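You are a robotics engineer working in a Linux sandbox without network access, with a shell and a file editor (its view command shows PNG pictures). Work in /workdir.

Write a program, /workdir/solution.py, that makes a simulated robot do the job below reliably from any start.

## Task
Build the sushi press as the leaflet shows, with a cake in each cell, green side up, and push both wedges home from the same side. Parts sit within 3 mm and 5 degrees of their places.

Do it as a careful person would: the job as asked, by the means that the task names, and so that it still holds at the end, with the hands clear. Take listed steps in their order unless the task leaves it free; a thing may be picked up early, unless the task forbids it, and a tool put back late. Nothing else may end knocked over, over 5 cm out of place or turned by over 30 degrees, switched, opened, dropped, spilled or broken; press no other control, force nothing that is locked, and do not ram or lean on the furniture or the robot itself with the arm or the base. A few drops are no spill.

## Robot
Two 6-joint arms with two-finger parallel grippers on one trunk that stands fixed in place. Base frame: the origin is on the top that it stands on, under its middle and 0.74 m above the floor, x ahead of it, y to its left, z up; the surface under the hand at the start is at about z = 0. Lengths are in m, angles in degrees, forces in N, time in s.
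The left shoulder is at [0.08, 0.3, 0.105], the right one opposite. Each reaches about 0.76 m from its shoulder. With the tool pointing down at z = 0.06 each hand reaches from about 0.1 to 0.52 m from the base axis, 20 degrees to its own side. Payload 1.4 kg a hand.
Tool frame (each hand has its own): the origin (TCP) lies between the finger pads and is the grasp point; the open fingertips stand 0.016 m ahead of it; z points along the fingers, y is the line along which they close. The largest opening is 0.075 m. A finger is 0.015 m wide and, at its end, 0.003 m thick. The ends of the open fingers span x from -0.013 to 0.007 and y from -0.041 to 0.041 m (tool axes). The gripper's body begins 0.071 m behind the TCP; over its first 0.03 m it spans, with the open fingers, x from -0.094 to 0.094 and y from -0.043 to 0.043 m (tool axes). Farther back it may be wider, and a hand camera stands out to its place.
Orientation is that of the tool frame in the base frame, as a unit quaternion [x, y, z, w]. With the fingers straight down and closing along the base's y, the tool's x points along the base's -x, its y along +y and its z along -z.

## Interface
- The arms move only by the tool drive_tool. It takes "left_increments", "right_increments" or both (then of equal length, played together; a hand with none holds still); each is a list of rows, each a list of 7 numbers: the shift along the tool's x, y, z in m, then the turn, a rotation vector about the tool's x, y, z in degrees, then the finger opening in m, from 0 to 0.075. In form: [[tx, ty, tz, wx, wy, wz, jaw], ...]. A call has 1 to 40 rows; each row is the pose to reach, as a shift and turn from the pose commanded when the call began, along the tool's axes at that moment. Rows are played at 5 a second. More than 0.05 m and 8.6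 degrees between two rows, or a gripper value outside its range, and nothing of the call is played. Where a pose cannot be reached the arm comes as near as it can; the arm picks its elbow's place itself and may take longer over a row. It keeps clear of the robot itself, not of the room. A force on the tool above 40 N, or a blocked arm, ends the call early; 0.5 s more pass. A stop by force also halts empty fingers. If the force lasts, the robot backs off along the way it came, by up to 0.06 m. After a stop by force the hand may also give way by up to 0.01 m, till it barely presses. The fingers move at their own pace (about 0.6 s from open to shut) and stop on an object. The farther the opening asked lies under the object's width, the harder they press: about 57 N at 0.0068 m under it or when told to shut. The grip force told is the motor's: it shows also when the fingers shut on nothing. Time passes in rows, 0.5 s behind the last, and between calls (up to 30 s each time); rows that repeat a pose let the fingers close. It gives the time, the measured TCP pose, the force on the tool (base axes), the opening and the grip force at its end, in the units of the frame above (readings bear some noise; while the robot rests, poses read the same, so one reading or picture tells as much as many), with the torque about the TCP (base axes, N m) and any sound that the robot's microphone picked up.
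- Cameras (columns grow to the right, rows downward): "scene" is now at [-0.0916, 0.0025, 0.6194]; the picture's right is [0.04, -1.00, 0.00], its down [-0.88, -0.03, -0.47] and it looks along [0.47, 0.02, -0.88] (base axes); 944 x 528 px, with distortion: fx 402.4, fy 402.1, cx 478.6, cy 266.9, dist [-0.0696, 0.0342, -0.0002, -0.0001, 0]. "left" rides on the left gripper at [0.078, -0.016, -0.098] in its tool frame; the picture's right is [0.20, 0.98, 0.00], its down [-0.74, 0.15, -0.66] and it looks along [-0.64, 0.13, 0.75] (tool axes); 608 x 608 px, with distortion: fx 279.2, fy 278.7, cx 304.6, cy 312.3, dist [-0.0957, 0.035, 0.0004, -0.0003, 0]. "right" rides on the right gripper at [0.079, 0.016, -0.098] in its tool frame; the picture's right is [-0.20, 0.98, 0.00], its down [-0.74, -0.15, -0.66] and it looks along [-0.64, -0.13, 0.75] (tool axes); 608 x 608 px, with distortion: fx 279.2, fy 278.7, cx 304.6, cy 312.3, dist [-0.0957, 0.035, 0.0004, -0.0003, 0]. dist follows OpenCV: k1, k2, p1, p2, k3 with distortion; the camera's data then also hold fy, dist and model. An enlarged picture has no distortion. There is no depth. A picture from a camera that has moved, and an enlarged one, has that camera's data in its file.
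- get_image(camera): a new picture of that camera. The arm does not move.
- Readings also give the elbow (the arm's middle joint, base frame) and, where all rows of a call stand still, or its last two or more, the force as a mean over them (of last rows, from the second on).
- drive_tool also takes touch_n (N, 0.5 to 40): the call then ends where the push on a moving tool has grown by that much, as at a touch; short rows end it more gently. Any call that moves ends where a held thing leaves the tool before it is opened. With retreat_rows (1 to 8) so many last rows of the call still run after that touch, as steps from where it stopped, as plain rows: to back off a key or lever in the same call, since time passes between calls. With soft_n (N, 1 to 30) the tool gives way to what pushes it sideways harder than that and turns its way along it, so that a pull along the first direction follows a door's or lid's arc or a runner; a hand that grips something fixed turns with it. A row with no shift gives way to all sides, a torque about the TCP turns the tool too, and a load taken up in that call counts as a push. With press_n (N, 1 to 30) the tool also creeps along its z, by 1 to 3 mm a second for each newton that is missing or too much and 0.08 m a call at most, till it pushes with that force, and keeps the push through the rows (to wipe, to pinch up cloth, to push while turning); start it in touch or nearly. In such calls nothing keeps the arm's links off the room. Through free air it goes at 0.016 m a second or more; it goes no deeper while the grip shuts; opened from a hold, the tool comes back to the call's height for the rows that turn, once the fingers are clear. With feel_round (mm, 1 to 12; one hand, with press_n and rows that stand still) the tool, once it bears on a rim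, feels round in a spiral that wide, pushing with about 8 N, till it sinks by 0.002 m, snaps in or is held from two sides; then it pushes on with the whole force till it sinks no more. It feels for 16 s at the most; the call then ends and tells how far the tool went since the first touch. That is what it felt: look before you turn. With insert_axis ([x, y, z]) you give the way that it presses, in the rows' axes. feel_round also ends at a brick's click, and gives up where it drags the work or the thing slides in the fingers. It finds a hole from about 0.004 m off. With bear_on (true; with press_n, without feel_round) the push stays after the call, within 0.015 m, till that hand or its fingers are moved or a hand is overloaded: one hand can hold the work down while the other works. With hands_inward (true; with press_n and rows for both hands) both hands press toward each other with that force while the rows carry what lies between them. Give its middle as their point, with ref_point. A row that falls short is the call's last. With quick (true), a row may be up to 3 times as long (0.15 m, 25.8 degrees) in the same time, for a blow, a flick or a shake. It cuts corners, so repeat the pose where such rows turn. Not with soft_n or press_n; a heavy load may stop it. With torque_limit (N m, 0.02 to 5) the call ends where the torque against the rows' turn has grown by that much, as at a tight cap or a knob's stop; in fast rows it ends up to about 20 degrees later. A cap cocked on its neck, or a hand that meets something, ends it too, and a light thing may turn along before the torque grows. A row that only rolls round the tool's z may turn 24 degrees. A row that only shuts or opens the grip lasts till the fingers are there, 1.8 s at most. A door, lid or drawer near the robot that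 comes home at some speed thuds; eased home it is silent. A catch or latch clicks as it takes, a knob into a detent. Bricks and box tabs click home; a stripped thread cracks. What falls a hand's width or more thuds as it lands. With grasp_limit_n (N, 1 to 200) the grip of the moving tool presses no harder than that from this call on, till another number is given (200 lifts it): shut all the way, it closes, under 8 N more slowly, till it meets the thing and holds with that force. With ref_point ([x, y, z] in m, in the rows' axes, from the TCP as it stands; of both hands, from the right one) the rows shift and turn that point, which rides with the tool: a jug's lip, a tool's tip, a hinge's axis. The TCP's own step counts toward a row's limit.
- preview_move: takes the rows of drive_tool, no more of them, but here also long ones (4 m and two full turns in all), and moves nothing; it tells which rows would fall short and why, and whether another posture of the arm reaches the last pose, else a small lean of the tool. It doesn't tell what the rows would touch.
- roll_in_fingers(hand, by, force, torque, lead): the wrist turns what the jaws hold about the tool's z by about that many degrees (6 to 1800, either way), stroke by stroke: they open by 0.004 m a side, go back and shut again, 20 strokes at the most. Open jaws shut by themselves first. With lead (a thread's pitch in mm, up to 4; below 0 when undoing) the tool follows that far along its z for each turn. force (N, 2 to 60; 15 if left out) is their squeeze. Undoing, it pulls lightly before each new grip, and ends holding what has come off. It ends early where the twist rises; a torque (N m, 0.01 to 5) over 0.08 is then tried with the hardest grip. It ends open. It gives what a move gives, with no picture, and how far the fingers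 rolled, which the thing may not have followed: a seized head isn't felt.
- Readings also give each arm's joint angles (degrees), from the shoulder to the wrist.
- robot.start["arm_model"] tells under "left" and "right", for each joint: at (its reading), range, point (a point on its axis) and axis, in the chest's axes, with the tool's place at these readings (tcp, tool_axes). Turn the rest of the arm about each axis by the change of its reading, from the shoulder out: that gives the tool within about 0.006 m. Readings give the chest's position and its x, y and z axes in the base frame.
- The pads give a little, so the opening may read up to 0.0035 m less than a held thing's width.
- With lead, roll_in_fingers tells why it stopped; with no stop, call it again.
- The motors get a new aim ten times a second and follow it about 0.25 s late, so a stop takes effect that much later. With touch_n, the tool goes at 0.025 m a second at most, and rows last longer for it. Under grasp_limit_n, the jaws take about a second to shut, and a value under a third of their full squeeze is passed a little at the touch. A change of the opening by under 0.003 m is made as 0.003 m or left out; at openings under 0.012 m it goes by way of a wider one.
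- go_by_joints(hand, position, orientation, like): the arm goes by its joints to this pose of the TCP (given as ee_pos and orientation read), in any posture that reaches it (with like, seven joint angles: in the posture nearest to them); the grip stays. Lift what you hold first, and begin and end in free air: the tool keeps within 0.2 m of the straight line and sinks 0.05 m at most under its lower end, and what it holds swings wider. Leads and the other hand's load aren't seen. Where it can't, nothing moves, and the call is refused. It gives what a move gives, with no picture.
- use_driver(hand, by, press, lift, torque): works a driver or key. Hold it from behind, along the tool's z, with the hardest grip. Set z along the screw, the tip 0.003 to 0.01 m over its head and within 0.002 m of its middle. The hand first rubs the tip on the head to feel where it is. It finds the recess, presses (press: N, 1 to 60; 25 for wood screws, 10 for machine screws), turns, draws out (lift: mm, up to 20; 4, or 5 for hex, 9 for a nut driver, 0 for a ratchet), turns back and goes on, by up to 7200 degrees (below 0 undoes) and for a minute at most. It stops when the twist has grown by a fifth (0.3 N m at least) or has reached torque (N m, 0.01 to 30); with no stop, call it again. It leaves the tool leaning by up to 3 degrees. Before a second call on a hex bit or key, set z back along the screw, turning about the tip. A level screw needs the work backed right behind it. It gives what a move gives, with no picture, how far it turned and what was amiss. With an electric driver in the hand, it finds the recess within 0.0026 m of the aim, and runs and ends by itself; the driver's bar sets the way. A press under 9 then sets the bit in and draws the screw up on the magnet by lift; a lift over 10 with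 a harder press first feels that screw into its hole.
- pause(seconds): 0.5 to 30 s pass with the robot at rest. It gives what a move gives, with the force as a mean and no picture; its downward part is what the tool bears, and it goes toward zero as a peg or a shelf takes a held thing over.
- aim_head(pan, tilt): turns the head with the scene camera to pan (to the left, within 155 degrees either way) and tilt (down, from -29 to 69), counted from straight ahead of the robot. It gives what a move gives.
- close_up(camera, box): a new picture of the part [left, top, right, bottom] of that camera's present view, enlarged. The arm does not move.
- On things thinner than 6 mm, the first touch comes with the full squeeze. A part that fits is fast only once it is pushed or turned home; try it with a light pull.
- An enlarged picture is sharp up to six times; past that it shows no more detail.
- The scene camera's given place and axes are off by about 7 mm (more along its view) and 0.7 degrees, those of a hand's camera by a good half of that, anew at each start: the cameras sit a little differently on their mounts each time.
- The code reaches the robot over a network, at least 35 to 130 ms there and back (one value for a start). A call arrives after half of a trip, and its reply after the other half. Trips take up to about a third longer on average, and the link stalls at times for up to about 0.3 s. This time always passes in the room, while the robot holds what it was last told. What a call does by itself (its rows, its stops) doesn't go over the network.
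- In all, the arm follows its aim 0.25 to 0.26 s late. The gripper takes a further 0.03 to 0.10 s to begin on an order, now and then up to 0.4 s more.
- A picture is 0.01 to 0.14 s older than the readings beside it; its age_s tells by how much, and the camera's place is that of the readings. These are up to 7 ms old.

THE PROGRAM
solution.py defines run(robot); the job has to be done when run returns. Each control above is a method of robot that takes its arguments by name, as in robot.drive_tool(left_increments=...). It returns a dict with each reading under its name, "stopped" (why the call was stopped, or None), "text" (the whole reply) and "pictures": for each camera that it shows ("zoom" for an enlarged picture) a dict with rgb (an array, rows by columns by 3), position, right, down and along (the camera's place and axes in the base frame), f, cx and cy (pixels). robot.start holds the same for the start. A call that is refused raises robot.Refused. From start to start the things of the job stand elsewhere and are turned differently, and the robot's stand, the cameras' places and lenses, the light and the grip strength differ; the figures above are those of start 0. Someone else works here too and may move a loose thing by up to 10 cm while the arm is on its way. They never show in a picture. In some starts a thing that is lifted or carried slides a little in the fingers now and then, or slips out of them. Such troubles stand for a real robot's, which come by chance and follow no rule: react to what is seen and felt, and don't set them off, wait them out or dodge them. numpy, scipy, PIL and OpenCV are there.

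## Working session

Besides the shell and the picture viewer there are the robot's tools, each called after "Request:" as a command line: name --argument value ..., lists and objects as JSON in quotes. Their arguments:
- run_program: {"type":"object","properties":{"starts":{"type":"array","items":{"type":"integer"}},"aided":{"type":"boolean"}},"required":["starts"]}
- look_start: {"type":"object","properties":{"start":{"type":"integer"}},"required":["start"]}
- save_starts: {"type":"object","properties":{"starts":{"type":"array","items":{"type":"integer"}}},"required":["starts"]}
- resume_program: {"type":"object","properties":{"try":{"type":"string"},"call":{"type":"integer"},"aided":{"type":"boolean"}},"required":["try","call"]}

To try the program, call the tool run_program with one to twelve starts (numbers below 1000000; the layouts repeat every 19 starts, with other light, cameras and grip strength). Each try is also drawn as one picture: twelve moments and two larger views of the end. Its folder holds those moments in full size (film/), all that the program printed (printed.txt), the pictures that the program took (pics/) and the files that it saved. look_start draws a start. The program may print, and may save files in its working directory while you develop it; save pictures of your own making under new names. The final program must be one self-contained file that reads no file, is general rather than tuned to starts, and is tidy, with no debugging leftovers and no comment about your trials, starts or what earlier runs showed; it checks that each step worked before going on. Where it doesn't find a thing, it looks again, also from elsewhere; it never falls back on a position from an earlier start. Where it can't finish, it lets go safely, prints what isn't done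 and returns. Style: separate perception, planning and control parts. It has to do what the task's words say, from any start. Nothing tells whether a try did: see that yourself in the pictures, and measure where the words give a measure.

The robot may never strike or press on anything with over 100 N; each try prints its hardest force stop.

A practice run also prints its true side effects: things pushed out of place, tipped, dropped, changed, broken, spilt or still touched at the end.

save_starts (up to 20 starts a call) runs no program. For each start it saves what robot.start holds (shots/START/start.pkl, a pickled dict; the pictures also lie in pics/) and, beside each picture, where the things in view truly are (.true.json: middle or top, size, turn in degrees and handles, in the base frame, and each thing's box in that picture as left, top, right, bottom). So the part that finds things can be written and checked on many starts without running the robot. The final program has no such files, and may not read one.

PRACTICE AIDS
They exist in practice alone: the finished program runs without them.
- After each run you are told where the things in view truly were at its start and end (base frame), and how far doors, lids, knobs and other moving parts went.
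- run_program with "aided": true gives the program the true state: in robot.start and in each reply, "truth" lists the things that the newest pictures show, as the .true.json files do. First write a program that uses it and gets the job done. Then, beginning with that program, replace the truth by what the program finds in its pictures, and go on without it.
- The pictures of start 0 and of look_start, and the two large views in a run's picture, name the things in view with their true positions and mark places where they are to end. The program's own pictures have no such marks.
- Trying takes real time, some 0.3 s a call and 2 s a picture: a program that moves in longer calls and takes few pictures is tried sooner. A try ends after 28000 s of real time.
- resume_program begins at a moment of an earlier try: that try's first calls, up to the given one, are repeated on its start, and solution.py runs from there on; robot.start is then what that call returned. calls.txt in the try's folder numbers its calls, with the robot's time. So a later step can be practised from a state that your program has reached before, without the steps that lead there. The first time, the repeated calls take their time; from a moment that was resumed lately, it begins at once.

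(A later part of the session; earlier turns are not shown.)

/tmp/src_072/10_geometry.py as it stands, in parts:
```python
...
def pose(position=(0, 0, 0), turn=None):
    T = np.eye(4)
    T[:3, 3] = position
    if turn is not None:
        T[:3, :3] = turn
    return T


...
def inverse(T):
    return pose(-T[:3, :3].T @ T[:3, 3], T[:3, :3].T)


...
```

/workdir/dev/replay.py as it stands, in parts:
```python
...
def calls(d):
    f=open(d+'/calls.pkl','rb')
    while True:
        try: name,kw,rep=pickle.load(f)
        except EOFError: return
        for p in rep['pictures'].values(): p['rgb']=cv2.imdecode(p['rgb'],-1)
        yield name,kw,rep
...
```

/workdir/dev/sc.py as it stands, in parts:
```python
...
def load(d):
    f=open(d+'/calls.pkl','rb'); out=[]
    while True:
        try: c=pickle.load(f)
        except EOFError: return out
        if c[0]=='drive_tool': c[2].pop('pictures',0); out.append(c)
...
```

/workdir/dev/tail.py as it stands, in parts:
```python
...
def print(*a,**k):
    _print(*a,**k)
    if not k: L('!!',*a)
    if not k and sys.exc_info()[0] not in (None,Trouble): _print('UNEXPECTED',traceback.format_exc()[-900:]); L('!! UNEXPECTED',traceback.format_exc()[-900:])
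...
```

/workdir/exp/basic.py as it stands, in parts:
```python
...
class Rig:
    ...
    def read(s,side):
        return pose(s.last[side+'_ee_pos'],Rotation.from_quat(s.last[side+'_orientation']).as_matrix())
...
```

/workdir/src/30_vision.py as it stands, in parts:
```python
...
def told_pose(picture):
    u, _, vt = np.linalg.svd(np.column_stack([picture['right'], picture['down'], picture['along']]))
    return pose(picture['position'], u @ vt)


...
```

```bash
cd /workdir && cat src/32_search.py; cat src/10_geometry.py
```

```text
# ======================================================================================
# Perception: searching pictures for things
# ======================================================================================
MAIN_MATERIAL = {'base': PALE, 'mould board': BOARD, 'cake board': BOARD, 'cake': GREEN, 'bar': ORANGE, 'wedge': DARK}
SEARCH_ROUNDS = (('base',), ('mould board', 'cake board'), ('long wall', 'lid', 'bar', 'cake'),
                 ('end wall', 'divider'), ('wedge',))
BOARDS, CROSS_WALLS = SEARCH_ROUNDS[1], SEARCH_ROUNDS[3]
# Colours are matched to plain shapes, of which no part hides another.
PLAIN_SHAPES = {**SHAPES, 'cake': Shape([block(both(22.3), both(24.6), zs, material)
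                                         for zs, material in (((0, 23), RICE), ((23, 29), GREEN))], 2 * MM)}
# Turns about its middle that leave a thing's outline much the same.
LOOK_ALIKES = {**dict.fromkeys(('long wall', 'end wall', 'divider'), [OVERTURNED]),
               'cake': [turn(Z, 90 * DEG)], 'wedge': [ON_END, inverse(ON_END)]}


class Body(Node):
    """A thing on the table, with the poses in which it was set down and the grips (tool poses) that failed on it.

    `poor_views` counts how often it lay before a hand whose camera could not make it out.
    Of a cross wall, `thickness` sums up what speaks for an end wall (above 0) or for a divider.
    Of a held cake, `grain` is how its rice looked.
    """
    rested, failed_grips, poor_views, thickness, grain = (), (), 0, 0.0, None

    def __init__(self, kind, T):
        super().__init__(T, SHAPES[kind])
        self.kind, self.agreement, self.support, self.quality = kind, 0.0, 0.0, 0.0

    def middle(self):
        return apply(self.T, self.shape.centre)

    def corners(self):
        return apply(self.T, self.shape.corners)

    def look_alikes(self):
        middle = pose(self.shape.centre)
        return [self.T @ middle @ flip @ inverse(middle) for flip in LOOK_ALIKES.get(self.kind, ())]

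    def level_spread(self, shifts, turns):
        """A covariance with deviations along and round the world's axes, at the thing's middle."""
        return spread(shifts, turns, inverse(self.T) @ pose(self.middle()))


class Ground:
    """The height of what is known to stand on the table."""

    def __init__(self, bodies):
        self.bodies = list(bodies)

    def height(self, spots):
        spots = np.c_[np.asarray(spots)[:, :2], np.zeros(len(spots))]
        eye, heights = np.r_[spots[:, :2].mean(0), 100.0], np.zeros(len(spots))
        for body in self.bodies:
            heights = np.maximum(heights, eye[2] * (1 - body.shape.entry(body.T, eye, spots)[0]))
        return heights

    def lift(self, body, eye):
        """Draws a body toward the eye till it no longer sinks into the ground; False if there was no need."""
        points, toward = apply(body.T, body.shape.face_points), (eye - body.middle()) / (eye - body.middle())[2]
        for rise in np.arange(14) * MM:
            raised = points + rise * toward
            if (self.height(raised) - raised[:, 2] > 1.5 * MM).mean() < 0.02:
                body.T = moved(body.T, (rise + MM * (rise > 0)) * toward)
                return rise > 0
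        return False

    def resting_prior(self, body, slack, twist):
        """Keeps a body flat on what is under it, unless that is uneven. It may slide by slack (mm) and twist."""
        middle, up = body.middle(), body.T[:3, np.abs(body.T[2, :3]).argmax()]
        lean = skew(up * np.sign(up[2])) @ Z
        level = pose(middle, rotation(lean)) @ pose(-middle) @ body.T
        corners = apply(level, body.shape.corners)
        bottom = corners[:, 2].min()
        feet = corners[corners[:, 2] < bottom + 3 * MM]
        heights = self.height(np.vstack([middle, feet + 0.08 * (middle - feet)]))
        if np.ptp(heights) < 2 * MM and np.linalg.norm(lean) < 7 * DEG and abs(heights[0] - bottom) < 12 * MM:
            play = 3 if body.kind == 'wedge' else 0.5
            return Prior(body, body.level_spread((slack, slack, 0.6), (play, play, twist)),
                         moved(level, (heights[0] - bottom) * Z))
        play = min(8.0, 0.3 / body.shape.radius)
        return Prior(body, body.level_spread((slack + 1, slack + 1, 4), (play, play, twist)))


class Evidence:
    """How each pixel of a view speaks for or against a material.

    What is explained says nothing, but a cake may lie on the press.
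    Of the boards, the parts that may lie on them say nothing.
    """

    def __init__(self, view, explained, of_boards):
        self.view = view
        press = [body for body in explained if body.kind == 'base' or body.carrier in explained]
        cakes = [body for body in explained if body.kind == 'cake']
        cake_like = cv2.blur(view.chances[..., GREEN] + view.chances[..., RICE], (5, 5)) > 0.6
        strange = cake_like & view.covered(press, 2 * MM) & ~view.covered(cakes, 4 * MM)
        self.free = ~view.covered(explained, 2 * MM) | strange
        chances = view.chances.copy()
        if of_boards:
            self.free &= chances[..., [PALE, ORANGE, GREEN]].sum(-1) < 0.5
            chances[..., BOARD] += chances[..., DARK]
        self.free[[0, -1]], self.free[:, [0, -1]] = False, False
        self.within, self.beside = (np.vstack(np.moveaxis(layers, -1, 0) * self.free)
                                    for layers in ((chances + view.likeness) / 2 - 0.5, 0.5 - chances))

    def score(self, shape, turns, spots, margin, detail):
        """For poses given as rotations and positions: how well the colours fit in the outline and just beyond it."""
        view, camera, height = self.view, self.view.camera.T, len(self.free)
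        turns, spots = camera[:3, :3].T @ turns, apply(inverse(camera), spots)
        eyes = np.float32(-(spots[:, None] @ turns)[:, 0])
        lens = np.array([[view.focal[0], 0, view.middle[0]], [0, view.focal[1], view.middle[1]], [0, 0, 2]])
        turns, spots = np.float32(lens @ turns), np.float32(spots @ lens.T)

        def facing(points, normals):
            return eyes @ np.float32(normals.T) - np.float32((points * normals).sum(1))

        def mean(layers, points, materials, weights):
            u, v, w = (spots[:, k, None] + turns[..., k, :] @ np.float32(points.T) for k in range(3))
            w = np.maximum(w, np.float32(1e-3))
            values = cv2.remap(layers, u / w, np.clip(v / w, 0, height - 1) + np.float32(materials * height),
                               cv2.INTER_NEAREST)
            return np.einsum('ij,ij->i', values, weights) / (weights.sum(1) + 1e-9)

        points, normals = shape.face_points[:detail], shape.face_normals[:detail]
        inside = mean(self.within, points, shape.face_materials[:detail], np.maximum(facing(points, normals), 0))
        rim = np.nonzero(shape.convex)[0]
        rim = rim[::max(1, round(0.8 * len(rim) / detail))]
        points, normals = shape.points[rim], shape.normals[rim]
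        outline = np.float32(facing(points, normals[:, 0]) * facing(points, normals[:, 1]) < 0)
        outward = normals.sum(1) / np.linalg.norm(normals.sum(1), axis=1, keepdims=True)
        return inside + mean(self.beside, points + margin * outward, shape.flank_materials[rim, 0], outline)

    def seeds(self, kind, height, ground, zone, spacing, sharper):
        """Spots of the zone where a thing's middle, at that height, would show near pixels of its colour."""
        view = self.view
        coloured = (view.chances[..., MAIN_MATERIAL.get(kind, PALE)] > 0.5) & self.free
        coloured = cv2.morphologyEx(coloured.astype(np.uint8), cv2.MORPH_OPEN, np.ones((2, 2), np.uint8))
        grid = np.stack(np.meshgrid(*[np.arange(low, high, spacing) for low, high in zone], [0.0]), -1).reshape(-1, 3)
        grid = grid[view.inside(view.project(grid + height * Z), -60)]
        for other in sharper:
            grid = grid[~other.inside(other.project(grid + height * Z), 50)]
        if not len(grid) or not coloured.any():
            return grid[:0]
        grid[:, 2] = ground.height(grid)
        on_press = grid[:, 2] > (SLAB_TOP + 2) * MM
        if on_press.any():
            grid[on_press, 2] = np.max([ground.height(grid[on_press] + k * 8 * MM * X) for k in range(-3, 4)], axis=0)
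        away = cv2.distanceTransform(1 - coloured, cv2.DIST_L2, 3)[..., None] * 2
        pixels, depth = view.project(grid + height * Z), np.linalg.norm(grid - view.camera.T[:3, 3], axis=1)
        reach = {'base': 12, 'cake': 22, 'mould board': 70, 'cake board': 70}.get(kind, 3) * MM
        return grid[view.inside(pixels) & (view.look_up(away, pixels, 0) * depth / view.focal[0] < reach)][:30000]

    def sightings(self, kind, ground, zone, most, sharper):
        """The poses that the colours suggest where no sharper view shows, each with its score."""
        shape, rng, found = PLAIN_SHAPES[kind], np.random.default_rng(0), []
        spacing = 15 * MM if kind in BOARDS else 10 * MM if kind == 'base' else 5.5 * MM
        margin, step = 0.6 * spacing, min(15 * DEG, 2 * spacing / shape.radius)
        for rest, turns in RESTS.get(kind, [(UPRIGHT, 0)]):
            T = lying(kind, rest)
            coloured = apply(T, shape.face_points[shape.face_materials == MAIN_MATERIAL.get(kind, PALE)])
            seeds = self.seeds(kind, np.median(coloured[:, 2]), ground, zone, spacing, sharper)
            if not len(seeds):
                continue
            yaws = np.arange(0, math.pi if kind != 'wedge' and abs(rest[2, 2]) > 0.9 else 2 * math.pi, step)
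            scores = np.array([self.score(shape, P[:3, :3], seeds + P[:3, 3], margin, 64)
                               for P in (turn(Z, yaw) @ T for yaw in yaws)])
            for _ in range(most):
                i, j = np.unravel_index(scores.argmax(), scores.shape)
                if scores[i, j] < 0.2:
                    break
                spot, yaw = seeds[j], yaws[i]
                for width, slip in ((0.6, 0), (0.15, 0.3), (0.25, 0)):
                    spots = spot + rng.normal(size=(120, 3)) * width * spacing * np.array([1, 1, 0])
                    spots += np.outer(rng.normal(size=120) * slip * shape.radius, (math.cos(yaw), math.sin(yaw), 0))
                    angles = yaw + rng.normal(size=120) * width * step
                    spins = Rotation.from_rotvec(np.outer(angles, Z)).as_matrix()
                    tried = self.score(shape, spins @ T[:3, :3], spots + spins @ T[:3, 3], 0.6 * margin, 150)
                    spot, yaw = spots[tried.argmax()], angles[tried.argmax()]
                found.append((float(tried.max()) - 0.03 * (turns > 0), kind, lying(kind, rest, spot, yaw)))
                alike = np.abs(np.angle(np.exp(2j * math.pi * (yaws - yaws[i]) / (yaws[-1] + step)))) < 50 * DEG
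                alike |= kind == 'cake'
                scores[np.ix_(alike, np.linalg.norm(seeds - seeds[j], axis=1) < 0.45 * shape.radius)] = -1
        return found


def overlap(a, b):
    """Whether two bodies claim the same space."""
    def inside(one, other):
        points = apply(inverse(other.T) @ one.T, one.shape.face_points)
        return ((points > other.shape.low - 2 * MM) & (points < other.shape.high + 2 * MM)).all(1).mean()
    return max(inside(a, b), inside(b, a)) > 0.25


def times_refuted(body, refuted):
    return sum(other.kind == body.kind and overlap(body, other) for other in refuted)


def rate(body, views, known, ground, score, slack=2):
    """Fits a sighted body to the pictures' edges, on what is under it, and notes how good a find it is."""
    for _ in range(2):
        prior = ground.resting_prior(body, slack + 0.02 * body.shape.radius / MM,
                                     np.clip(0.25 / body.shape.radius, 2.2, 6.0))
        body.agreement, number, _ = locate([(view, body) for view in views], known + [body], prior, 2)
        if body.agreement < 0.3 or not ground.lift(body, views[0].camera.T[:3, 3]):
            break
    body.quality = (0.75 * body.agreement + 0.25 * score) * number / (number + 8)
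    body.support = support(body.agreement, number)
    return body


def aslant(body, views, known):
    """A body like one that fits poorly lying flat, fitted as if it leant on something."""
    rival, lean = Body(body.kind, moved(body.T, 3 * MM * Z)), min(14.0, 0.75 / body.shape.radius)
    prior = Prior(rival, rival.level_spread((3, 3, 4), (lean, lean, 4)))
    rival.agreement, number, _ = locate([(view, rival) for view in views], known + [rival], prior, 4)
    rival.support = support(rival.agreement, number)
    return rival if rival.agreement > max(body.agreement + 0.1, 0.6) and rival.support > body.support else body


def end_shift(body, views, bodies, reach):
    """The shift along a long thing that brings its ends to where they show. Its long edges would agree anywhere."""
    start, pairs, gains = body.T, [(view, body) for view in views], {}
    for along in np.arange(-reach, reach + MM, 2 * MM):
        body.T = start @ shift(x=along)
        gains[along] = support(*agreement(trace_all(pairs, bodies, 4, 2000), 2.0)) - abs(along) / (4 * MM)
    body.T = start
    return shift(x=max(gains, key=gains.get))


def examine(body, score, views, known, ground, least):
    """The best fit for a sighting: as it was sighted, shifted along itself, turned into a look-alike, or leaning."""
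    rate(body, views, known, ground, score)
    if body.kind in ('long wall', 'lid', 'bar') and 0.33 < body.agreement < 0.7 and abs(body.T[2, 0]) < 0.5:
        if body.agreement < 0.5:
            rate(body, views, known, ground, score, slack=7)
        slid = Body(body.kind, body.T @ end_shift(body, sharpest(views, body), known + [body], 50 * MM))
        body = max(body, rate(slid, views, known, ground, score), key=lambda b: b.support)
    if body.kind == 'cake' and score > 0.5 or body.agreement > 0.35:
        twins = [rate(Body(body.kind, T), views, known, ground, score) for T in body.look_alikes()]
        body = max([body] + twins, key=lambda b: b.support)
    if body.kind in RESTS and body.quality < least and body.agreement > 0.3 and score > 0.5:
        body = aslant(body, views, known)
        body.quality = least + 0.02 if body.agreement > 0.7 else 0.0
    return body


def search(wanted, views, known, zone, least=0.5, refuted=()):
    """Looks for things, given as {kind: how many}, that the known bodies don't explain. Gives the new bodies.

    The last view is the widest; large things are sighted in that one alone, small ones in the first that shows them.
    A find counts less where the like of it has been refuted before.
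    """
    ground, sightings = Ground(b for b in known if b.kind in ('base',) + BOARDS or b.carrier in known), []
    of_boards = bool(wanted.keys() & BOARDS)
    for number, view in enumerate(views):
        evidence = Evidence(view, [b for b in known if b.kind not in BOARDS or of_boards], of_boards)
        for kind, count in wanted.items():
            large = SHAPES[kind].radius > 75 * MM
            if not large or view is views[-1]:
                earlier = [] if large else views[:number]
                sightings += evidence.sightings(kind, ground, zone, count + 3 + 3 * of_boards, earlier)
    tried, fitted = [], []

    def worth_trying(score, body):
        rivals = [(s, other) for s, other in tried if overlap(body, other)]
        twin = any(other.kind == body.kind and np.less(distance(body.T, other.T @ flip), (10 * MM, 20 * DEG)).all()
                   for _, other in rivals for flip in symmetries(body.kind))
        if rivals:
            return not twin and len(rivals) < 6 and score > rivals[0][0] - 0.2
        clear = [b for b in best_of(fitted, wanted) if b.kind == body.kind and b.quality > least + 0.12]
        return len(clear) < wanted[body.kind]

    waiting = [(score, Body(kind, T)) for score, kind, T in sorted(sightings, key=lambda s: -s[0]) if score > 0.3]
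    for score, body in waiting * 2:  # Twice: a find that kept a sighting out may have been displaced.
        if body.agreement or not worth_trying(score, body):
            continue
        tried.append((score, Body(body.kind, body.T)))
        body = examine(body, score, views, known, ground, least)
        on_end = body.kind == 'end wall' and abs(body.T[2, 0]) > 0.9
        body.quality -= (times_refuted(body, refuted) + 1.5 * on_end) / 10
        if body.quality > least:
            fitted.append(body)
    return best_of(fitted, wanted)


def sharpest(views, body):
    """The first of the views that shows all of a body, as a list."""
    return [next((view for view in views if view.inside(view.project(body.corners())).all()), views[-1])]


def best_of(bodies, wanted):
    chosen = []
    for body in sorted(bodies, key=lambda b: -b.quality):
        if sum(b.kind == body.kind for b in chosen) < wanted[body.kind] and not any(overlap(body, b) for b in chosen):
            chosen.append(body)
    return chosen


def symmetries(kind):
    return [np.eye(4)] if kind == 'wedge' else [np.eye(4), turn(Z, math.pi)]
"""Builds the sushi press: long walls, end walls, dividers, three cakes, lid, bar and two wedges, in that order.

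Perception fits models of the parts to the cameras' pictures and keeps a picture of the table up to date.
Planning chooses arms, grips and free paths; a part that lies awkwardly is regripped on the table or between the hands.
Control carries each part to its slot, aligns it by sight, lowers it by touch, and looks whether it sits.
"""
import contextlib
import functools
import itertools
import math

import cv2
import numpy as np
from scipy import ndimage
from scipy.spatial import ConvexHull
from scipy.spatial.transform import Rotation


class Trouble(Exception):
    """A step did not work."""


# ======================================================================================
# Geometry
# ======================================================================================
MM = 0.001
DEG = math.pi / 180
X, Y, Z = np.eye(3)


def unit(v):
    v = np.asarray(v, float)
    return v / max(np.linalg.norm(v), 1e-12)


def rotation(vector):
    return cv2.Rodrigues(np.asarray(vector, float))[0]


def rotation_vector(matrix):
    return Rotation.from_matrix(matrix).as_rotvec()


def pose(position=(0, 0, 0), turn=None):
    T = np.eye(4)
    T[:3, 3] = position
    if turn is not None:
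        T[:3, :3] = turn
    return T


def shift(x=0.0, y=0.0, z=0.0):
    return pose((x, y, z))


def turn(axis, angle):
    return pose(turn=rotation(np.asarray(axis, float) * angle))


def inverse(T):
    return pose(-T[:3, :3].T @ T[:3, 3], T[:3, :3].T)


def apply(T, points):
    return np.asarray(points) @ T[:3, :3].T + T[:3, 3]


def from_twist(v):
    return pose(v[:3], rotation(v[3:]))


def to_twist(T):
    return np.r_[T[:3, 3], rotation_vector(T[:3, :3])]


def distance(A, B):
    """Shift (m) and turn (rad) between two poses."""
    cosine = (np.trace(A[:3, :3].T @ B[:3, :3]) - 1) / 2
    return float(np.linalg.norm(A[:3, 3] - B[:3, 3])), math.acos(min(1.0, max(-1.0, cosine)))


def blend(A, B, share):
    spin = rotation_vector(A[:3, :3].T @ B[:3, :3])
    return pose(A[:3, 3] + share * (B[:3, 3] - A[:3, 3]), A[:3, :3] @ rotation(share * spin))


def line(A, B, step, angle_step):
    """Poses along the straight way from A (left out) to B."""
    length, angle = distance(A, B)
    count = max(1, math.ceil(length / step - 1e-6), math.ceil(angle / angle_step - 1e-6))
    return [blend(A, B, (i + 1) / count) for i in range(count)]


def moved(T, offset):
    return pose(T[:3, 3] + offset, T[:3, :3])


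def skew(points):
    """The matrices of the cross products with points."""
    return np.asarray(points, float)[..., [[0, 2, 1], [2, 0, 0], [1, 0, 0]]] * [[0, -1, 1], [1, 0, -1], [-1, 1, 0]]


def frame(position, z, y):
    """The pose whose z axis is given and whose y axis is as near as it can be to the given one."""
    z = unit(z)
    x = unit(skew(y) @ z)
    return pose(position, np.column_stack([x, skew(z) @ x, z]))
```

```bash
cd /workdir && cat src/34_world.py; cat mk.sh; cat dev/off.py; ls runs/072_start162/pics | grep json | sed -n '1,3p'; ls runs/072_start162/pics | grep json | awk -F_ '$1>515 && $1<545' | tr '\n' ' '
```

```text
# ======================================================================================
# Perception: what is known of the table
# ======================================================================================
# How far a part in its place may show from it: along, across and above (mm), and turned (degrees).
PLAY = {'long wall': ((2, 2, 1.3), 4), 'end wall': ((2, 2, 2), 4), 'divider': ((2, 2, 2), 4), 'cake': ((7, 7, 9), 9),
        'lid': ((2.5, 2.5, 3), 4), 'bar': ((3, 3, 3), 4), 'wedge': ((1.5, 0.8, 1.5), 3.8)}
# The wedges go 1.75 mm deeper than the leaflet draws them, so that their heavy heads cannot tip them off the bar.
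WEDGE_Y = -6 + 1.75


class Slot:
    """A part's place in the base's frame, as the leaflet shows it.

    Counted in mm from there along `way`, the part is well outside at `clear` and meets its neighbours at `entry`.
    Where the fingers have no room, it may be let go short of its place by one of `drops`.
    """

    def __init__(self, name, kind, position, across, clear, entry, drops=(0,), way=Z):
        self.name, self.kind, self.way, self.body, self.visit, self.moves = name, kind, way, None, None, 0
        self.local = pose(np.array(position) * MM) @ turn(Z, 90 * DEG * across)
        self.clear, self.entry, self.drops = clear * MM, entry * MM, np.array(drops) * MM

    def poses(self, base, out=0.0):
        """The equivalent poses of the part, that far out of its place."""
        return [base.T @ moved(self.local, out * self.way) @ flip for flip in symmetries(self.kind)]

    def pose_for(self, base, body):
        return min(self.poses(base), key=lambda T: distance(T, body.T)[1])

    def offset(self, base, body):
        """How the body lies against its place: the shift of its middle in the base's frame, and its turn."""
        T = self.pose_for(base, body)
        return (body.middle() - apply(T, body.shape.centre)) @ base.T[:3, :3], distance(T, body.T)[1]

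    def top(self, base):
        """The middle of the part's uppermost face, were it in its place."""
        shape = SHAPES[self.kind]
        return apply(self.poses(base)[0], shape.corners[shape.corners[:, 2] > shape.high[2] - 1 * MM].mean(0))

    def is_near(self, base, point, reach):
        return np.linalg.norm(apply(self.poses(base)[0], SHAPES[self.kind].centre) - point) < reach

    def holds(self, base, body, plays=PLAY):
        """Whether the body shows in its place, within the play that the press leaves it."""
        offset, angle = self.offset(base, body)
        offset[2] = max(offset[2], offset[2] / 2)
        shifts, degrees = plays[self.kind]
        return body.kind == self.kind and (np.abs(offset) < np.multiply(shifts, MM)).all() and angle < degrees * DEG

    def has_taken(self, base, body):
        """The same, but a wedge need only be in its post."""
        return self.holds(base, body, {**PLAY, 'wedge': ((4, 30, 8), 25)})


def leaflet_slots():
    sides = (('left', -1), ('right', 1))
    return ([Slot(f'{name} long wall', 'long wall', (0, s * GROOVE_Y, SLAB_TOP), False, 18, 6)
             for name, s in (('far', 1), ('near', -1))]
            + [Slot(f'{name} {kind}', kind, (s * x, 0, FLOOR_TOP), True, 46, 19.4, (0, 4, 8, 12))
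               for kind, x in (('end wall', END_WALL_X), ('divider', DIVIDER_X)) for name, s in sides]
            + [Slot(f'{name} cake', 'cake', (s * CELL_PITCH, 0, FLOOR_TOP), False, 46, 38, (25, 28, 31))
               for name, s in (('middle', 0),) + sides]
            + [Slot('lid', 'lid', (0, 0, 58), False, 17, 8), Slot('bar', 'bar', (0, 0, 96), False, 54, 46)]
            + [Slot(f'{name} wedge', 'wedge', (s * POST_X, WEDGE_Y, 109.8), False, 46, 34, (3.5,), unit((0, -1, 0.06)))
               for name, s in sides])


FLOOR = Shape([block(both(2000), both(2000), (-500, 0))])
# Round the press's own part of the table nothing is looked at: the arms keep off the wall and high above the sides.
WORK_ZONE = np.array([(-0.40, 0.34), (-0.62, 0.62)])
SURROUNDINGS = Shape([block((370, 900), both(1500), (0, 900))]
                     + [block(xs, (s * 625, s * 1500), (0, top)) for s in (-1, 1)
                        for xs, top in (((-900, 400), 110), ((20, 400), 300))])


class World:
    """The things found so far. Parts in the press ride on its base, and a held part rides on the hand's camera."""

    def __init__(self):
        self.bodies, self.refuted, self.slots, self.home, self.lost_at = [], [], leaflet_slots(), None, None

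    def of_kind(self, *kinds):
        return [body for body in self.bodies if body.kind in kinds]

    @property
    def base(self):
        return self.of_kind('base')[0]

    def press(self):
        return [self.base] + [slot.body for slot in self.slots if slot.body]

    def loose(self):
        return [body for body in self.bodies if body.kind in RESTS and body.carrier is None]

    def missing(self, kinds):
        return {kind: lack for kind in kinds if (lack := COUNTS[kind] - len(self.of_kind(kind))) > 0}

    def forget(self, body):
        self.bodies.remove(body)
        self.refuted.append(body)
        self.lost_at = body.middle()

    def sort_cross_walls(self):
        """Names the loose cross walls by their thickness, so that there are not too many of either kind."""
        walls = sorted((body for body in self.loose() if body.kind in CROSS_WALLS), key=lambda body: -body.thickness)
        thick, thin = (COUNTS[kind] - sum(body not in walls for body in self.of_kind(kind)) for kind in CROSS_WALLS)
        ends = np.clip(sum(body.thickness > 0 for body in walls), len(walls) - thin, thick)
        for rank, body in enumerate(walls):
            body.kind = CROSS_WALLS[int(rank >= ends)]
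            body.shape = SHAPES[body.kind]

    def on_press(self, body):
        """Whether a loose part lies on the press or in it."""
        points = apply(inverse(self.base.T) @ body.T, body.shape.face_points)
        return ((np.abs(points[:, :2]) < self.base.shape.high[:2]).all(1) & (points[:, 2] > SLAB_TOP * MM)).mean() > 0.3

    def zone(self):
        return WORK_ZONE + self.home[:2, None]

    def ground(self, without=None):
        return Ground(b for b in self.of_kind(*BOARDS) + self.press() if b is not without)

    def unfinished(self):
        return [slot for slot in self.slots if not (slot.body and slot.holds(self.base, slot.body))]

    def next_slot(self, kind=None):
        """The first empty slot, or the first for that kind of part."""
        return next((slot for slot in self.slots if not slot.body and kind in (None, slot.kind)), None)

    def seat(self, slot, body):
        body.ride_on(self.base)
        body.T, slot.body = slot.pose_for(self.base, body), body

    def unseat(self, slot):
        slot.body.ride_on(None)
        slot.body = None

    def obstacles(self, without=None):
        nodes = [Node(np.eye(4), FLOOR), Node(np.eye(4), ROBOT_STAND)]
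        if self.home is not None:
            nodes.append(Node(pose(self.home), SURROUNDINGS))
        for board in self.of_kind('mould board'):
            nodes.append(Node(max((board.T @ turn(Z, k * 90 * DEG) for k in range(4)), key=lambda T: T[0, 0]), RACKS))
        return nodes + [Node(body.T, LEAFLET_STAND) if body.kind == 'leaflet' else body
                        for body in self.bodies if body is not without]
#!/bin/bash
cat "$@" > /workdir/solution.py
python3 /workdir/dev/dups.py
# offline access to the snapshots of a run with the present code
import sys,os,glob,pickle; sys.path.insert(0,'/workdir')
os.environ['REPLAY']='1'; os.makedirs('/tmp/off',exist_ok=True); os.system('rm -rf /tmp/off/ov'); os.chdir('/tmp/off')
for f in sorted(glob.glob('/workdir/src/*.py'))+['/workdir/dev/tail.py']: exec(compile(open(f).read(),f,'exec'))
from dev.pics import *; from dev.tile import tile
_SNAP[0]=False; _log=sys.stdout
class Fake:
    def __init__(s,calls): s.calls=calls
    def close_up(s,**kw):
        _n[0]+=1; c=s.calls[_n[0]-s.first]; assert c[0]=='close_up',c[0]
        _truth[0]=c[2].get('truth') or _truth[0]
        return dict(c[2],pictures={'zoom':pic(c)})
    class Refused(Exception): pass
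def states(run,tags,pick=lambda n:True,start=''):
    d=sorted(glob.glob('/workdir/runs/%s*%s'%(run,start)))[0]; calls=load(run,start); fake=Fake(calls); sn=_snaps(d)
    fake.first=sn[0][0] if calls[0][2]['time_s']>0 else 0
    for n,tag,data in sn:
        if tag in tags.split() and pick(n):
            job,extra,truth=_unsnap(data,fake); _job[0]=job; _truth[0]=truth; _n[0]=n-(tag in('fit_held','fit_press'))
            yield n,tag,job,extra
def show(files,cols=4,scale=.62): cv2.imwrite('/workdir/dev/a.png',tile([cv2.imread(f) for f in files],cols,scale))
000_left.json
000_right.json
000_scene.json
517_zoom.json 523_zoom.json 524_zoom.json 530_zoom.json 531_zoom.json 532_zoom.json 533_zoom.json 534_zoom.json 535_zoom.json 536_zoom.json 537_zoom.json 538_zoom.json 539_zoom.json 540_zoom.json 541_zoom.json 542_zoom.json 543_zoom.json 544_zoom.json 
```

```bash
cd /workdir && cat src/40_kinematics.py src/60_arms.py; cat runs/072_start162/pics/530_zoom.json; echo; cat runs/072_start162/pics/531_zoom.json
```

```text
# ======================================================================================
# Planning: arm kinematics
# ======================================================================================
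SIDES = ('left', 'right')
OTHER_SIDE = {'left': 'right', 'right': 'left'}
ARM_FOOT = {'left': np.array([0.06, 0.3, 0.105]), 'right': np.array([0.06, -0.3, 0.105])}
SHOULDER, UPPER_ARM, FOREARM, WRIST = 0.02, 0.264, (0.245, 0.06), 0.074
TOOL_IN_WRIST = pose((0.1663, 0, -0.044), np.array([[0, 0, 1.0], [0, 1, 0], [-1, 0, 0]]))
JOINT_AXES = (Z, Y, Y, Y, Z, X)
JOINT_OFFSETS = np.array([[0, 0, 0], [SHOULDER, 0, 0], [0, 0, UPPER_ARM], [FOREARM[0], 0, FOREARM[1]],
                          [WRIST, 0, 0], [0, 0, 0]])
JOINT_LOW = np.array([-146, -88, -70, -88, -88, -118]) * DEG
JOINT_HIGH = np.array([146, 118, 85, 88, 88, 118]) * DEG


def link_poses(side, q):
    """Poses of the six links and, last, of the tool."""
    T, poses = pose(ARM_FOOT[side]), []
    for offset, axis, angle in zip(JOINT_OFFSETS, JOINT_AXES, q):
        T = T @ pose(offset, rotation(axis * angle))
        poses.append(T)
    return poses + [T @ TOOL_IN_WRIST]


def tool_pose(side, q):
    return link_poses(side, q)[-1]


def joint_angles(side, T):
    """The elbow-up joint angles of tool poses, whatever their limits; NaN where a pose is too far."""
    W = T @ inverse(TOOL_IN_WRIST)
    px, py, pz = np.moveaxis(W[..., :3, 3] - ARM_FOOT[side], -1, 0)
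    yaw = np.arctan2(py, px)
    c, s = np.cos(yaw)[..., None], np.sin(yaw)[..., None]
    ahead, aside = c * W[..., 0, :3] + s * W[..., 1, :3], c * W[..., 1, :3] - s * W[..., 0, :3]
    swing = np.arcsin(np.clip(aside[..., 0], -1, 1))
    pitch = np.arctan2(-W[..., 2, 0], ahead[..., 0])
    roll = np.arctan2(-aside[..., 2], aside[..., 1])
    r = np.hypot(px, py) - SHOULDER - WRIST * np.cos(pitch)
    h = pz + WRIST * np.sin(pitch)
    fore, reach = math.hypot(*FOREARM), np.hypot(r, h)
    cosine = (UPPER_ARM ** 2 + reach ** 2 - fore ** 2) / (2 * UPPER_ARM * np.maximum(reach, 1e-6))
    lean = np.arctan2(r, h) - np.arccos(np.where(np.abs(cosine) < 1, cosine, np.nan))
    dip = np.arctan2(UPPER_ARM * np.cos(lean) - h, r - UPPER_ARM * np.sin(lean)) + math.atan2(FOREARM[1], FOREARM[0])
    return np.stack([yaw, lean, dip - lean, pitch - dip, swing, roll], -1)


def joint_margin(q):
    return np.nan_to_num(np.minimum(q - JOINT_LOW, JOINT_HIGH - q).min(-1), nan=-1.0)


class Calibration:
    """Where an arm truly is for given joint readings, learnt from what its camera sees (a Kalman filter).

    The state holds the joints' zero errors, the foot's pose error, the camera's mounting error and the joints' sag.
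    """
    DEVIATIONS = np.r_[[1.6 * DEG] * 6, [7 * MM] * 3, [0.8 * DEG] * 3, [3 * MM] * 3, [0.35 * DEG] * 3, [0.12 * DEG] * 3]
    MASSES = ((1, (0, 0, 0.13), 1.0), (2, (0.125, 0, 0.05), 0.9),
              (3, (0.06, 0, 0.02), 0.75), (5, (0.09, 0, -0.015), 0.75))
    MOUNT = slice(12, 18)

    def __init__(self, side, mount):
        self.side, self.told_mount = side, mount
        self.state, self.covariance = np.zeros(21), np.zeros((21, 21))
        self.rest, self.rest_at = np.zeros(6), np.zeros(6)
        self.doubt(1.0)

    def doubt(self, share):
        """Adds that share of the first uncertainty."""
        self.covariance = self.covariance + np.diag((share * self.DEVIATIONS) ** 2)

    def _foot(self, state):
        return pose(ARM_FOOT[self.side]) @ from_twist(state[6:12]) @ pose(-ARM_FOOT[self.side])

    def _loads(self, q):
        links = link_poses(self.side, q)
        outward = links[0][:3, 0]
        return np.array([sum(9.81 * mass * (apply(links[k], centre) - links[j][:3, 3]) @ outward
                             for k, centre, mass in self.MASSES if k >= j) for j in (1, 2, 3)]) - (5, 5, 0)

    def _model(self, q, state, loads):
        return self._foot(state) @ tool_pose(self.side, q + state[:6] + np.r_[0, state[18:] * loads, 0, 0])

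    def mount(self):
        return self.told_mount @ from_twist(self.state[self.MOUNT])

    def tool(self, q):
        """The true tool pose. What the model left unexplained at the last picture counts near that posture."""
        near = math.exp(-(np.linalg.norm(q - self.rest_at) / (25 * DEG)) ** 2)
        return self._model(q, self.state, self._loads(q)) @ from_twist(near * self.rest)

    def links(self, q):
        foot = self._foot(self.state)
        return [foot @ T for T in link_poses(self.side, q + self.state[:6])]

    def rough_joints(self, T):
        return joint_angles(self.side, inverse(self._foot(self.state)) @ T) - self.state[:6]

    def joints(self, T):
        q = goal = self.rough_joints(T)
        for _ in range(2):
            if np.isfinite(q).all():
                q = q + np.nan_to_num(goal - self.rough_joints(self.tool(q)))
        return q

    def _camera(self, q):
        """The camera's pose by the model, its derivative by the state, and its covariance."""
        loads = self._loads(q)

        def at(state):
            return self._model(q, state, loads) @ self.told_mount @ from_twist(state[self.MOUNT])
        C = at(self.state)
        H = np.column_stack([to_twist(inverse(C) @ at(self.state + 1e-5 * e)) / 1e-5 for e in np.eye(21)])
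        return C, H, H @ self.covariance @ H.T + spread(0.8, 0.2)

    def expected_camera(self, q):
        C, _, S = self._camera(q)
        return C, S

    def learn(self, q, camera, covariance):
        """Takes in the camera's pose and covariance as fitted with the expected camera for a prior."""
        C, H, S = self._camera(q)
        gain = self.covariance @ H.T @ np.linalg.inv(S)
        self.state = self.state + gain @ to_twist(inverse(C) @ camera)
        self.covariance = self.covariance - gain @ (S - covariance) @ gain.T
        self.doubt(0.02)
        self.pin(q, camera)

    def pin(self, q, camera):
        self.rest_at = q
        self.rest = to_twist(inverse(self._model(q, self.state, self._loads(q))) @ camera @ inverse(self.mount()))

    def learn_mount(self, mount, covariance):
        H = np.eye(21)[self.MOUNT]
        gain = self.covariance @ H.T @ np.linalg.inv(H @ self.covariance @ H.T + covariance)
        self.state = self.state + gain @ to_twist(inverse(self.mount()) @ mount)
        self.covariance = self.covariance - gain @ H @ self.covariance


# ======================================================================================
# Control: the arms
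# ======================================================================================
ROW_SHIFT, ROW_TURN, LEG_ROWS = 40 * MM, 8 * DEG, 18
LIGHT_TOUCH, FIRM_TOUCH, SURE_TOUCH = 5.0, 8.0, 12.0
SQUEEZE, GENTLE_SQUEEZE = 40.0, 15.0
# The squeezes that are tried on a cake, each with the share of its width under which the grip counts as firm.
SOFT_GRIPS = [(1.0, 0.9)] + [(1.5, 0.9)] * 4 + [(2.0, 0.9)] * 4 + [(2.0, 0.94)] * 4


class Rig:
    """The robot and its latest readings."""

    def __init__(self, robot):
        self.robot, self.readings = robot, dict(robot.start)

    def call(self, control, **arguments):
        try:
            reply = getattr(self.robot, control)(**arguments)
        except self.robot.Refused as refusal:
            raise Trouble(f'{control} was refused: {refusal}') from None
        self.readings.update(reply)
        return reply


def least_width(kind, width):
    """The least opening that the fingers read while they hold a part that wide."""
    return width - (13 * MM if kind == 'cake' else max(3.5 * MM, 0.12 * width))


def legs(side, path):
    """Cuts a path of joint angles at its corners into legs of tool poses, each of which sets off and ends gently."""
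    qs = [path[0]]
    for a, b in zip(path, path[1:]):
        count = math.ceil(travel(a, b) / (10 * MM) - 1e-6)
        qs += [a + (b - a) * (i + 1) / count for i in range(count)]
    poses, steps = [tool_pose(side, q) for q in qs], np.diff(qs, axis=0)
    rows = np.cumsum([0] + [max(*np.divide(distance(A, B), (ROW_SHIFT, ROW_TURN)), np.abs(step).max() / ROW_TURN)
                            for A, B, step in zip(poses, poses[1:], steps)])
    corners = [i + 1 for i, (u, v) in enumerate(zip(steps, steps[1:])) if unit(u) @ unit(v) < math.cos(25 * DEG)]
    ends = rows[[0] + corners + [-1]]
    for begin, end in zip(ends, ends[1:]):
        cuts = np.linspace(begin, end, math.ceil((end - begin) / LEG_ROWS) + 1)
        for first, last in zip(cuts, cuts[1:]):
            shares = np.linspace(0, 1, math.ceil(1.5 * (last - first)) + 3)[1:]
            stations = first + (last - first) * shares ** 2 * (3 - 2 * shares)
            joints = [np.interp(stations, rows, joint) for joint in np.transpose(qs)]
            yield [tool_pose(side, q) for q in np.transpose(joints)]


class Arm:
    """One arm: where it reads that it is, where it truly is, what it holds, and its moves."""

    def __init__(self, rig, side):
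        self.rig, self.side, self.jaw = rig, side, WIDEST
        self.calibration = Calibration(side, inverse(self._told_tool()) @ told_pose(rig.robot.start['pictures'][side]))
        self.camera, self.calibrated = Node(np.eye(4)), False
        self.held, self.held_width, self.held_at = None, 0.0, None
        self.update(self._told_tool())
        self.command, self.free_moves = self.reading, 0

    def _told_tool(self):
        position, quaternion = (self.rig.readings[f'{self.side}_{name}'] for name in ('ee_pos', 'orientation'))
        return pose(position, Rotation.from_quat(quaternion).as_matrix())

    def update(self, reading):
        self.reading, self.q = reading, joint_angles(self.side, reading)
        self.camera.T = self.calibration.tool(self.q) @ self.calibration.mount()

    def tool(self):
        return self.camera.T @ inverse(self.calibration.mount())

    def width(self):
        return self.rig.readings[f'{self.side}_gripper_width']

    def grip(self):
        return Grip(self.held.kind, inverse(self.held.T) @ self.tool(), self.held_width)

    def nodes(self):
        return arm_nodes(self.calibration, self.q, self.width())

    def mover(self, space):
        load = self.held and (inverse(self.tool()) @ self.held.T, PART_CLOUDS[self.held.kind])
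        return Mover(self.calibration, space, max(self.jaw, self.width()), load)

    def drive(self, poses, **options):
        """Plays tool poses as the arm would read them; gives the reason if it was stopped.

        Rows count from the pose last commanded, which is never told: the readings scatter round it, so it is averaged.
        """
        twists = [to_twist(inverse(self.command) @ T) for T in poses]
        rows = [[*map(float, v[:3]), *map(float, v[3:] / DEG), float(self.jaw)] for v in twists]
        stopped = self.rig.call('drive_tool', **{f'{self.side}_increments': rows}, **options)['stopped']
        self.update(self._told_tool())
        missed = distance(poses[-1], self.reading)[0]
        if stopped or missed > 6 * MM:
            self.command, self.free_moves = self.reading, 0
        elif np.abs(twists).max() > 1e-4:
            self.free_moves += 1
            trust = max(0.45 if missed > 1.8 * MM else 0.12, 1 / (self.free_moves + 1))
            self.command = blend(poses[-1], self.reading, trust)
        if stopped and self.held and 'left the tool' in stopped:
            return self.drive([self.command]) or stopped
        if self.has_lost_hold():
            raise Trouble(f'the {self.held.kind} has slipped from the fingers')
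        return stopped

    def follow(self, path):
        for leg in legs(self.side, path):
            stopped = self.drive(leg)
            if stopped:
                raise Trouble(f'the {self.side} arm was stopped: {stopped}')

    def slide(self, T, **options):
        """Moves the tool straight to a true pose; gives the reason if it was stopped."""
        q = self.calibration.joints(T)
        if joint_margin(q) < -1.5 * DEG:
            raise Trouble(f'a pose is beyond the reach of the {self.side} arm')
        goal = tool_pose(self.side, q)
        length, angle = distance(self.command, goal)
        poses = line(self.command, goal, max(8 * MM, length / 38), max(3 * DEG, angle / 38))
        return self.drive(poses + [goal], **options)

    def feel_to(self, T, force):
        """Slides toward a pose till it is there or something is in the way; gives the distance left.

        The joints' friction can feel like a touch, so after each stop it goes on more firmly.
        """
        left = distance(self.tool(), T)[0]
        for _ in range(8):
            stopped, before = self.slide(T, touch_n=force), left
            left = distance(self.tool(), T)[0]
            if not stopped or left < 1 * MM or (before - left < 1 * MM and force >= SURE_TOUCH):
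                break
            force = min(1.6 * force, 1.4 * SURE_TOUCH)
        return left

    def set_jaw(self, jaw, **options):
        self.jaw = jaw
        for _ in range(5):
            before = self.width()
            self.drive([self.command], **options)
            if abs(self.width() - jaw) < 1 * MM or abs(self.width() - before) < 0.4 * MM:
                break

    def shut_softly(self, width):
        """Grips a cake. The least squeeze, which leaves no dent, varies; a feeble grip is let go and taken anew."""
        opening = self.jaw
        for attempt, (squeeze, share) in enumerate(SOFT_GRIPS, 1):
            self.set_jaw(0.0, grasp_limit_n=squeeze)
            if self.width() < share * width:
                return
            self.set_jaw(opening - attempt % 3 * MM)

    def take_hold(self, body, grip):
        """Notes that a body sits in the fingers. Their pads have centred it and turned it square to them."""
        pads, planned = inverse(body.T) @ self.tool() @ PAD, grip.square @ PAD
        closing = planned[:3, 1]
        squared = frame(pads[:3, 3] + closing * (closing @ (planned - pads)[:3, 3]),
                        pads[:3, 2] - closing * (closing @ pads[:3, 2]), closing)
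        body.T = self.tool() @ PAD @ inverse(squared)
        body.ride_on(self.camera)
        self.held, self.held_width, self.held_at = body, grip.width, body.local

    def has_lost_hold(self):
        return self.held is not None and self.width() < least_width(self.held.kind, self.held_width)

    def part_with(self):
        """Notes that the held body no longer rides in the fingers; gives it."""
        body, self.held = self.held, None
        body.ride_on(None)
        body.shape, body.grain = SHAPES[body.kind], None
        return body
{"position": [0.5563, -0.5968, 0.1695], "right": [0.3994, -0.9165, 0.0201], "down": [-0.8409, -0.3575, 0.4062], "along": [-0.3651, -0.1792, -0.9136], "f": 313.7, "cx": 358.7, "cy": 376.4, "age_s": 0.08}
{"position": [-0.0908, -0.0237, 0.6239], "right": [-0.3237, -0.9462, 0.0], "down": [-0.8025, 0.2746, -0.5297], "along": [0.5011, -0.1715, -0.8482], "f": 941.4, "cx": 131.1, "cy": 214.3, "age_s": 0.099}
```

```bash
cd /workdir && cat > /tmp/t1.py <<'EOF'
import glob,json
for f in sorted(glob.glob('/workdir/src/*.py')): exec(compile(open(f).read(),f,'exec'))
d='/workdir/runs/072_start162/pics/'
p0=json.load(open(d+'000_right.json')); print(p0)
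import re
txt=open('/workdir/runs/072_start162/calls.txt').read().split('\n')[:3]; print(txt)
import pickle
s=pickle.load(open('/workdir/shots/0/start.pkl','rb'))
tool=pose(s['right_ee_pos'],Rotation.from_quat(s['right_orientation']).as_matrix())
mount=inverse(tool)@told_pose(s['pictures']['right'])
p=json.load(open(d+'530_zoom.json'))
print(p)
EOF
python /tmp/t1.py; ls runs/072_start162; grep -n "JOINT_LOW\|joint_margin\|rough_joints\|joint_angles\|\.joints(" src/*.py
```

```text
{'position': [0.3202, -0.2824, 0.2283], 'right': [0.2051, 0.9788, 0.0024], 'down': [0.7367, -0.156, 0.658], 'along': [0.6444, -0.1332, -0.7531], 'f': 279.2, 'cx': 304.6, 'cy': 312.3, 'fy': 278.7, 'dist': [-0.0957, 0.035, 0.0004, -0.0003, 0], 'model': 'radial', 'age_s': 0.095}
['1 2.0 s drive_tool', '2 7.7 s drive_tool', '3 9.7 s drive_tool']
{'position': [0.5563, -0.5968, 0.1695], 'right': [0.3994, -0.9165, 0.0201], 'down': [-0.8409, -0.3575, 0.4062], 'along': [-0.3651, -0.1792, -0.9136], 'f': 313.7, 'cx': 358.7, 'cy': 376.4, 'age_s': 0.08}
calls.txt
film
film.png
pics
printed.txt
solution.py
src/40_kinematics.py:14:JOINT_LOW = np.array([-146, -88, -70, -88, -88, -118]) * DEG
src/40_kinematics.py:31:def joint_angles(side, T):
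src/40_kinematics.py:50:def joint_margin(q):
src/40_kinematics.py:51:    return np.nan_to_num(np.minimum(q - JOINT_LOW, JOINT_HIGH - q).min(-1), nan=-1.0)
src/40_kinematics.py:98:    def rough_joints(self, T):
src/40_kinematics.py:99:        return joint_angles(self.side, inverse(self._foot(self.state)) @ T) - self.state[:6]
src/40_kinematics.py:102:        q = goal = self.rough_joints(T)
src/40_kinematics.py:105:                q = q + np.nan_to_num(goal - self.rough_joints(self.tool(q)))
src/50_space.py:101:        if joint_margin(q) < spare:
src/50_space.py:108:        if joint_margin(q) < 1.5 * DEG:
src/50_space.py:115:        qs = self.calibration.rough_joints(np.array([A] + line(A, B, step, 3 * DEG)))
src/50_space.py:124:        spare = min(joint_margin(q) - 1 * DEG, 0.5 * DEG)
src/50_space.py:132:            if self.is_free(self.calibration.rough_joints(end), margin):
src/50_space.py:153:            goal = np.clip(goal, JOINT_LOW + 3 * DEG, JOINT_HIGH - 3 * DEG)
src/50_space.py:188:        qs = self.calibration.rough_joints(cameras @ turn(X, -20 * DEG) @ inverse(self.mount))
src/50_space.py:189:        fit = joint_margin(qs) > 6 * DEG
src/54_routes.py:30:    margin = np.min([joint_margin(calibration.rough_joints(pose(offset) @ poses[upright]))
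src/54_routes.py:78:        q = calibration.rough_joints(T)
src/54_routes.py:98:            least = min(gap, *(mover.gap(calibration.rough_joints(moved(T, share * away))) for share in (1, 0.6, 0.3)))
src/54_routes.py:134:                        coming = min(shut.gap(calibration.rough_joints(moved(T, share * out))) for share in (1, 0.5))
src/54_routes.py:303:                gap = Mover(calibration, self.spaces[side], jaw).gap(calibration.rough_joints(T))
src/54_routes.py:361:                cost += tightness(Mover(calibrations[side], space, WIDEST).gap(calibrations[side].rough_joints(T)))
src/56_handover.py:37:        qs = {side: router.calibrations[side].rough_joints(parts[j] @ grip.T) for side, grip in grips.items()}
src/60_arms.py:69:        self.reading, self.q = reading, joint_angles(self.side, reading)
src/60_arms.py:118:        q = self.calibration.joints(T)
src/60_arms.py:119:        if joint_margin(q) < -1.5 * DEG:
src/70_job.py:231:        way = self.mover(arm).way_out(arm.calibration.joints(planned), 10 * MM)
src/70_job.py:237:        self.travel(arm, arm.calibration.joints(part @ arm.grip().T))
src/70_job.py:462:            self.travel(arm, arm.calibration.joints(moved(T, visit.away)))
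```

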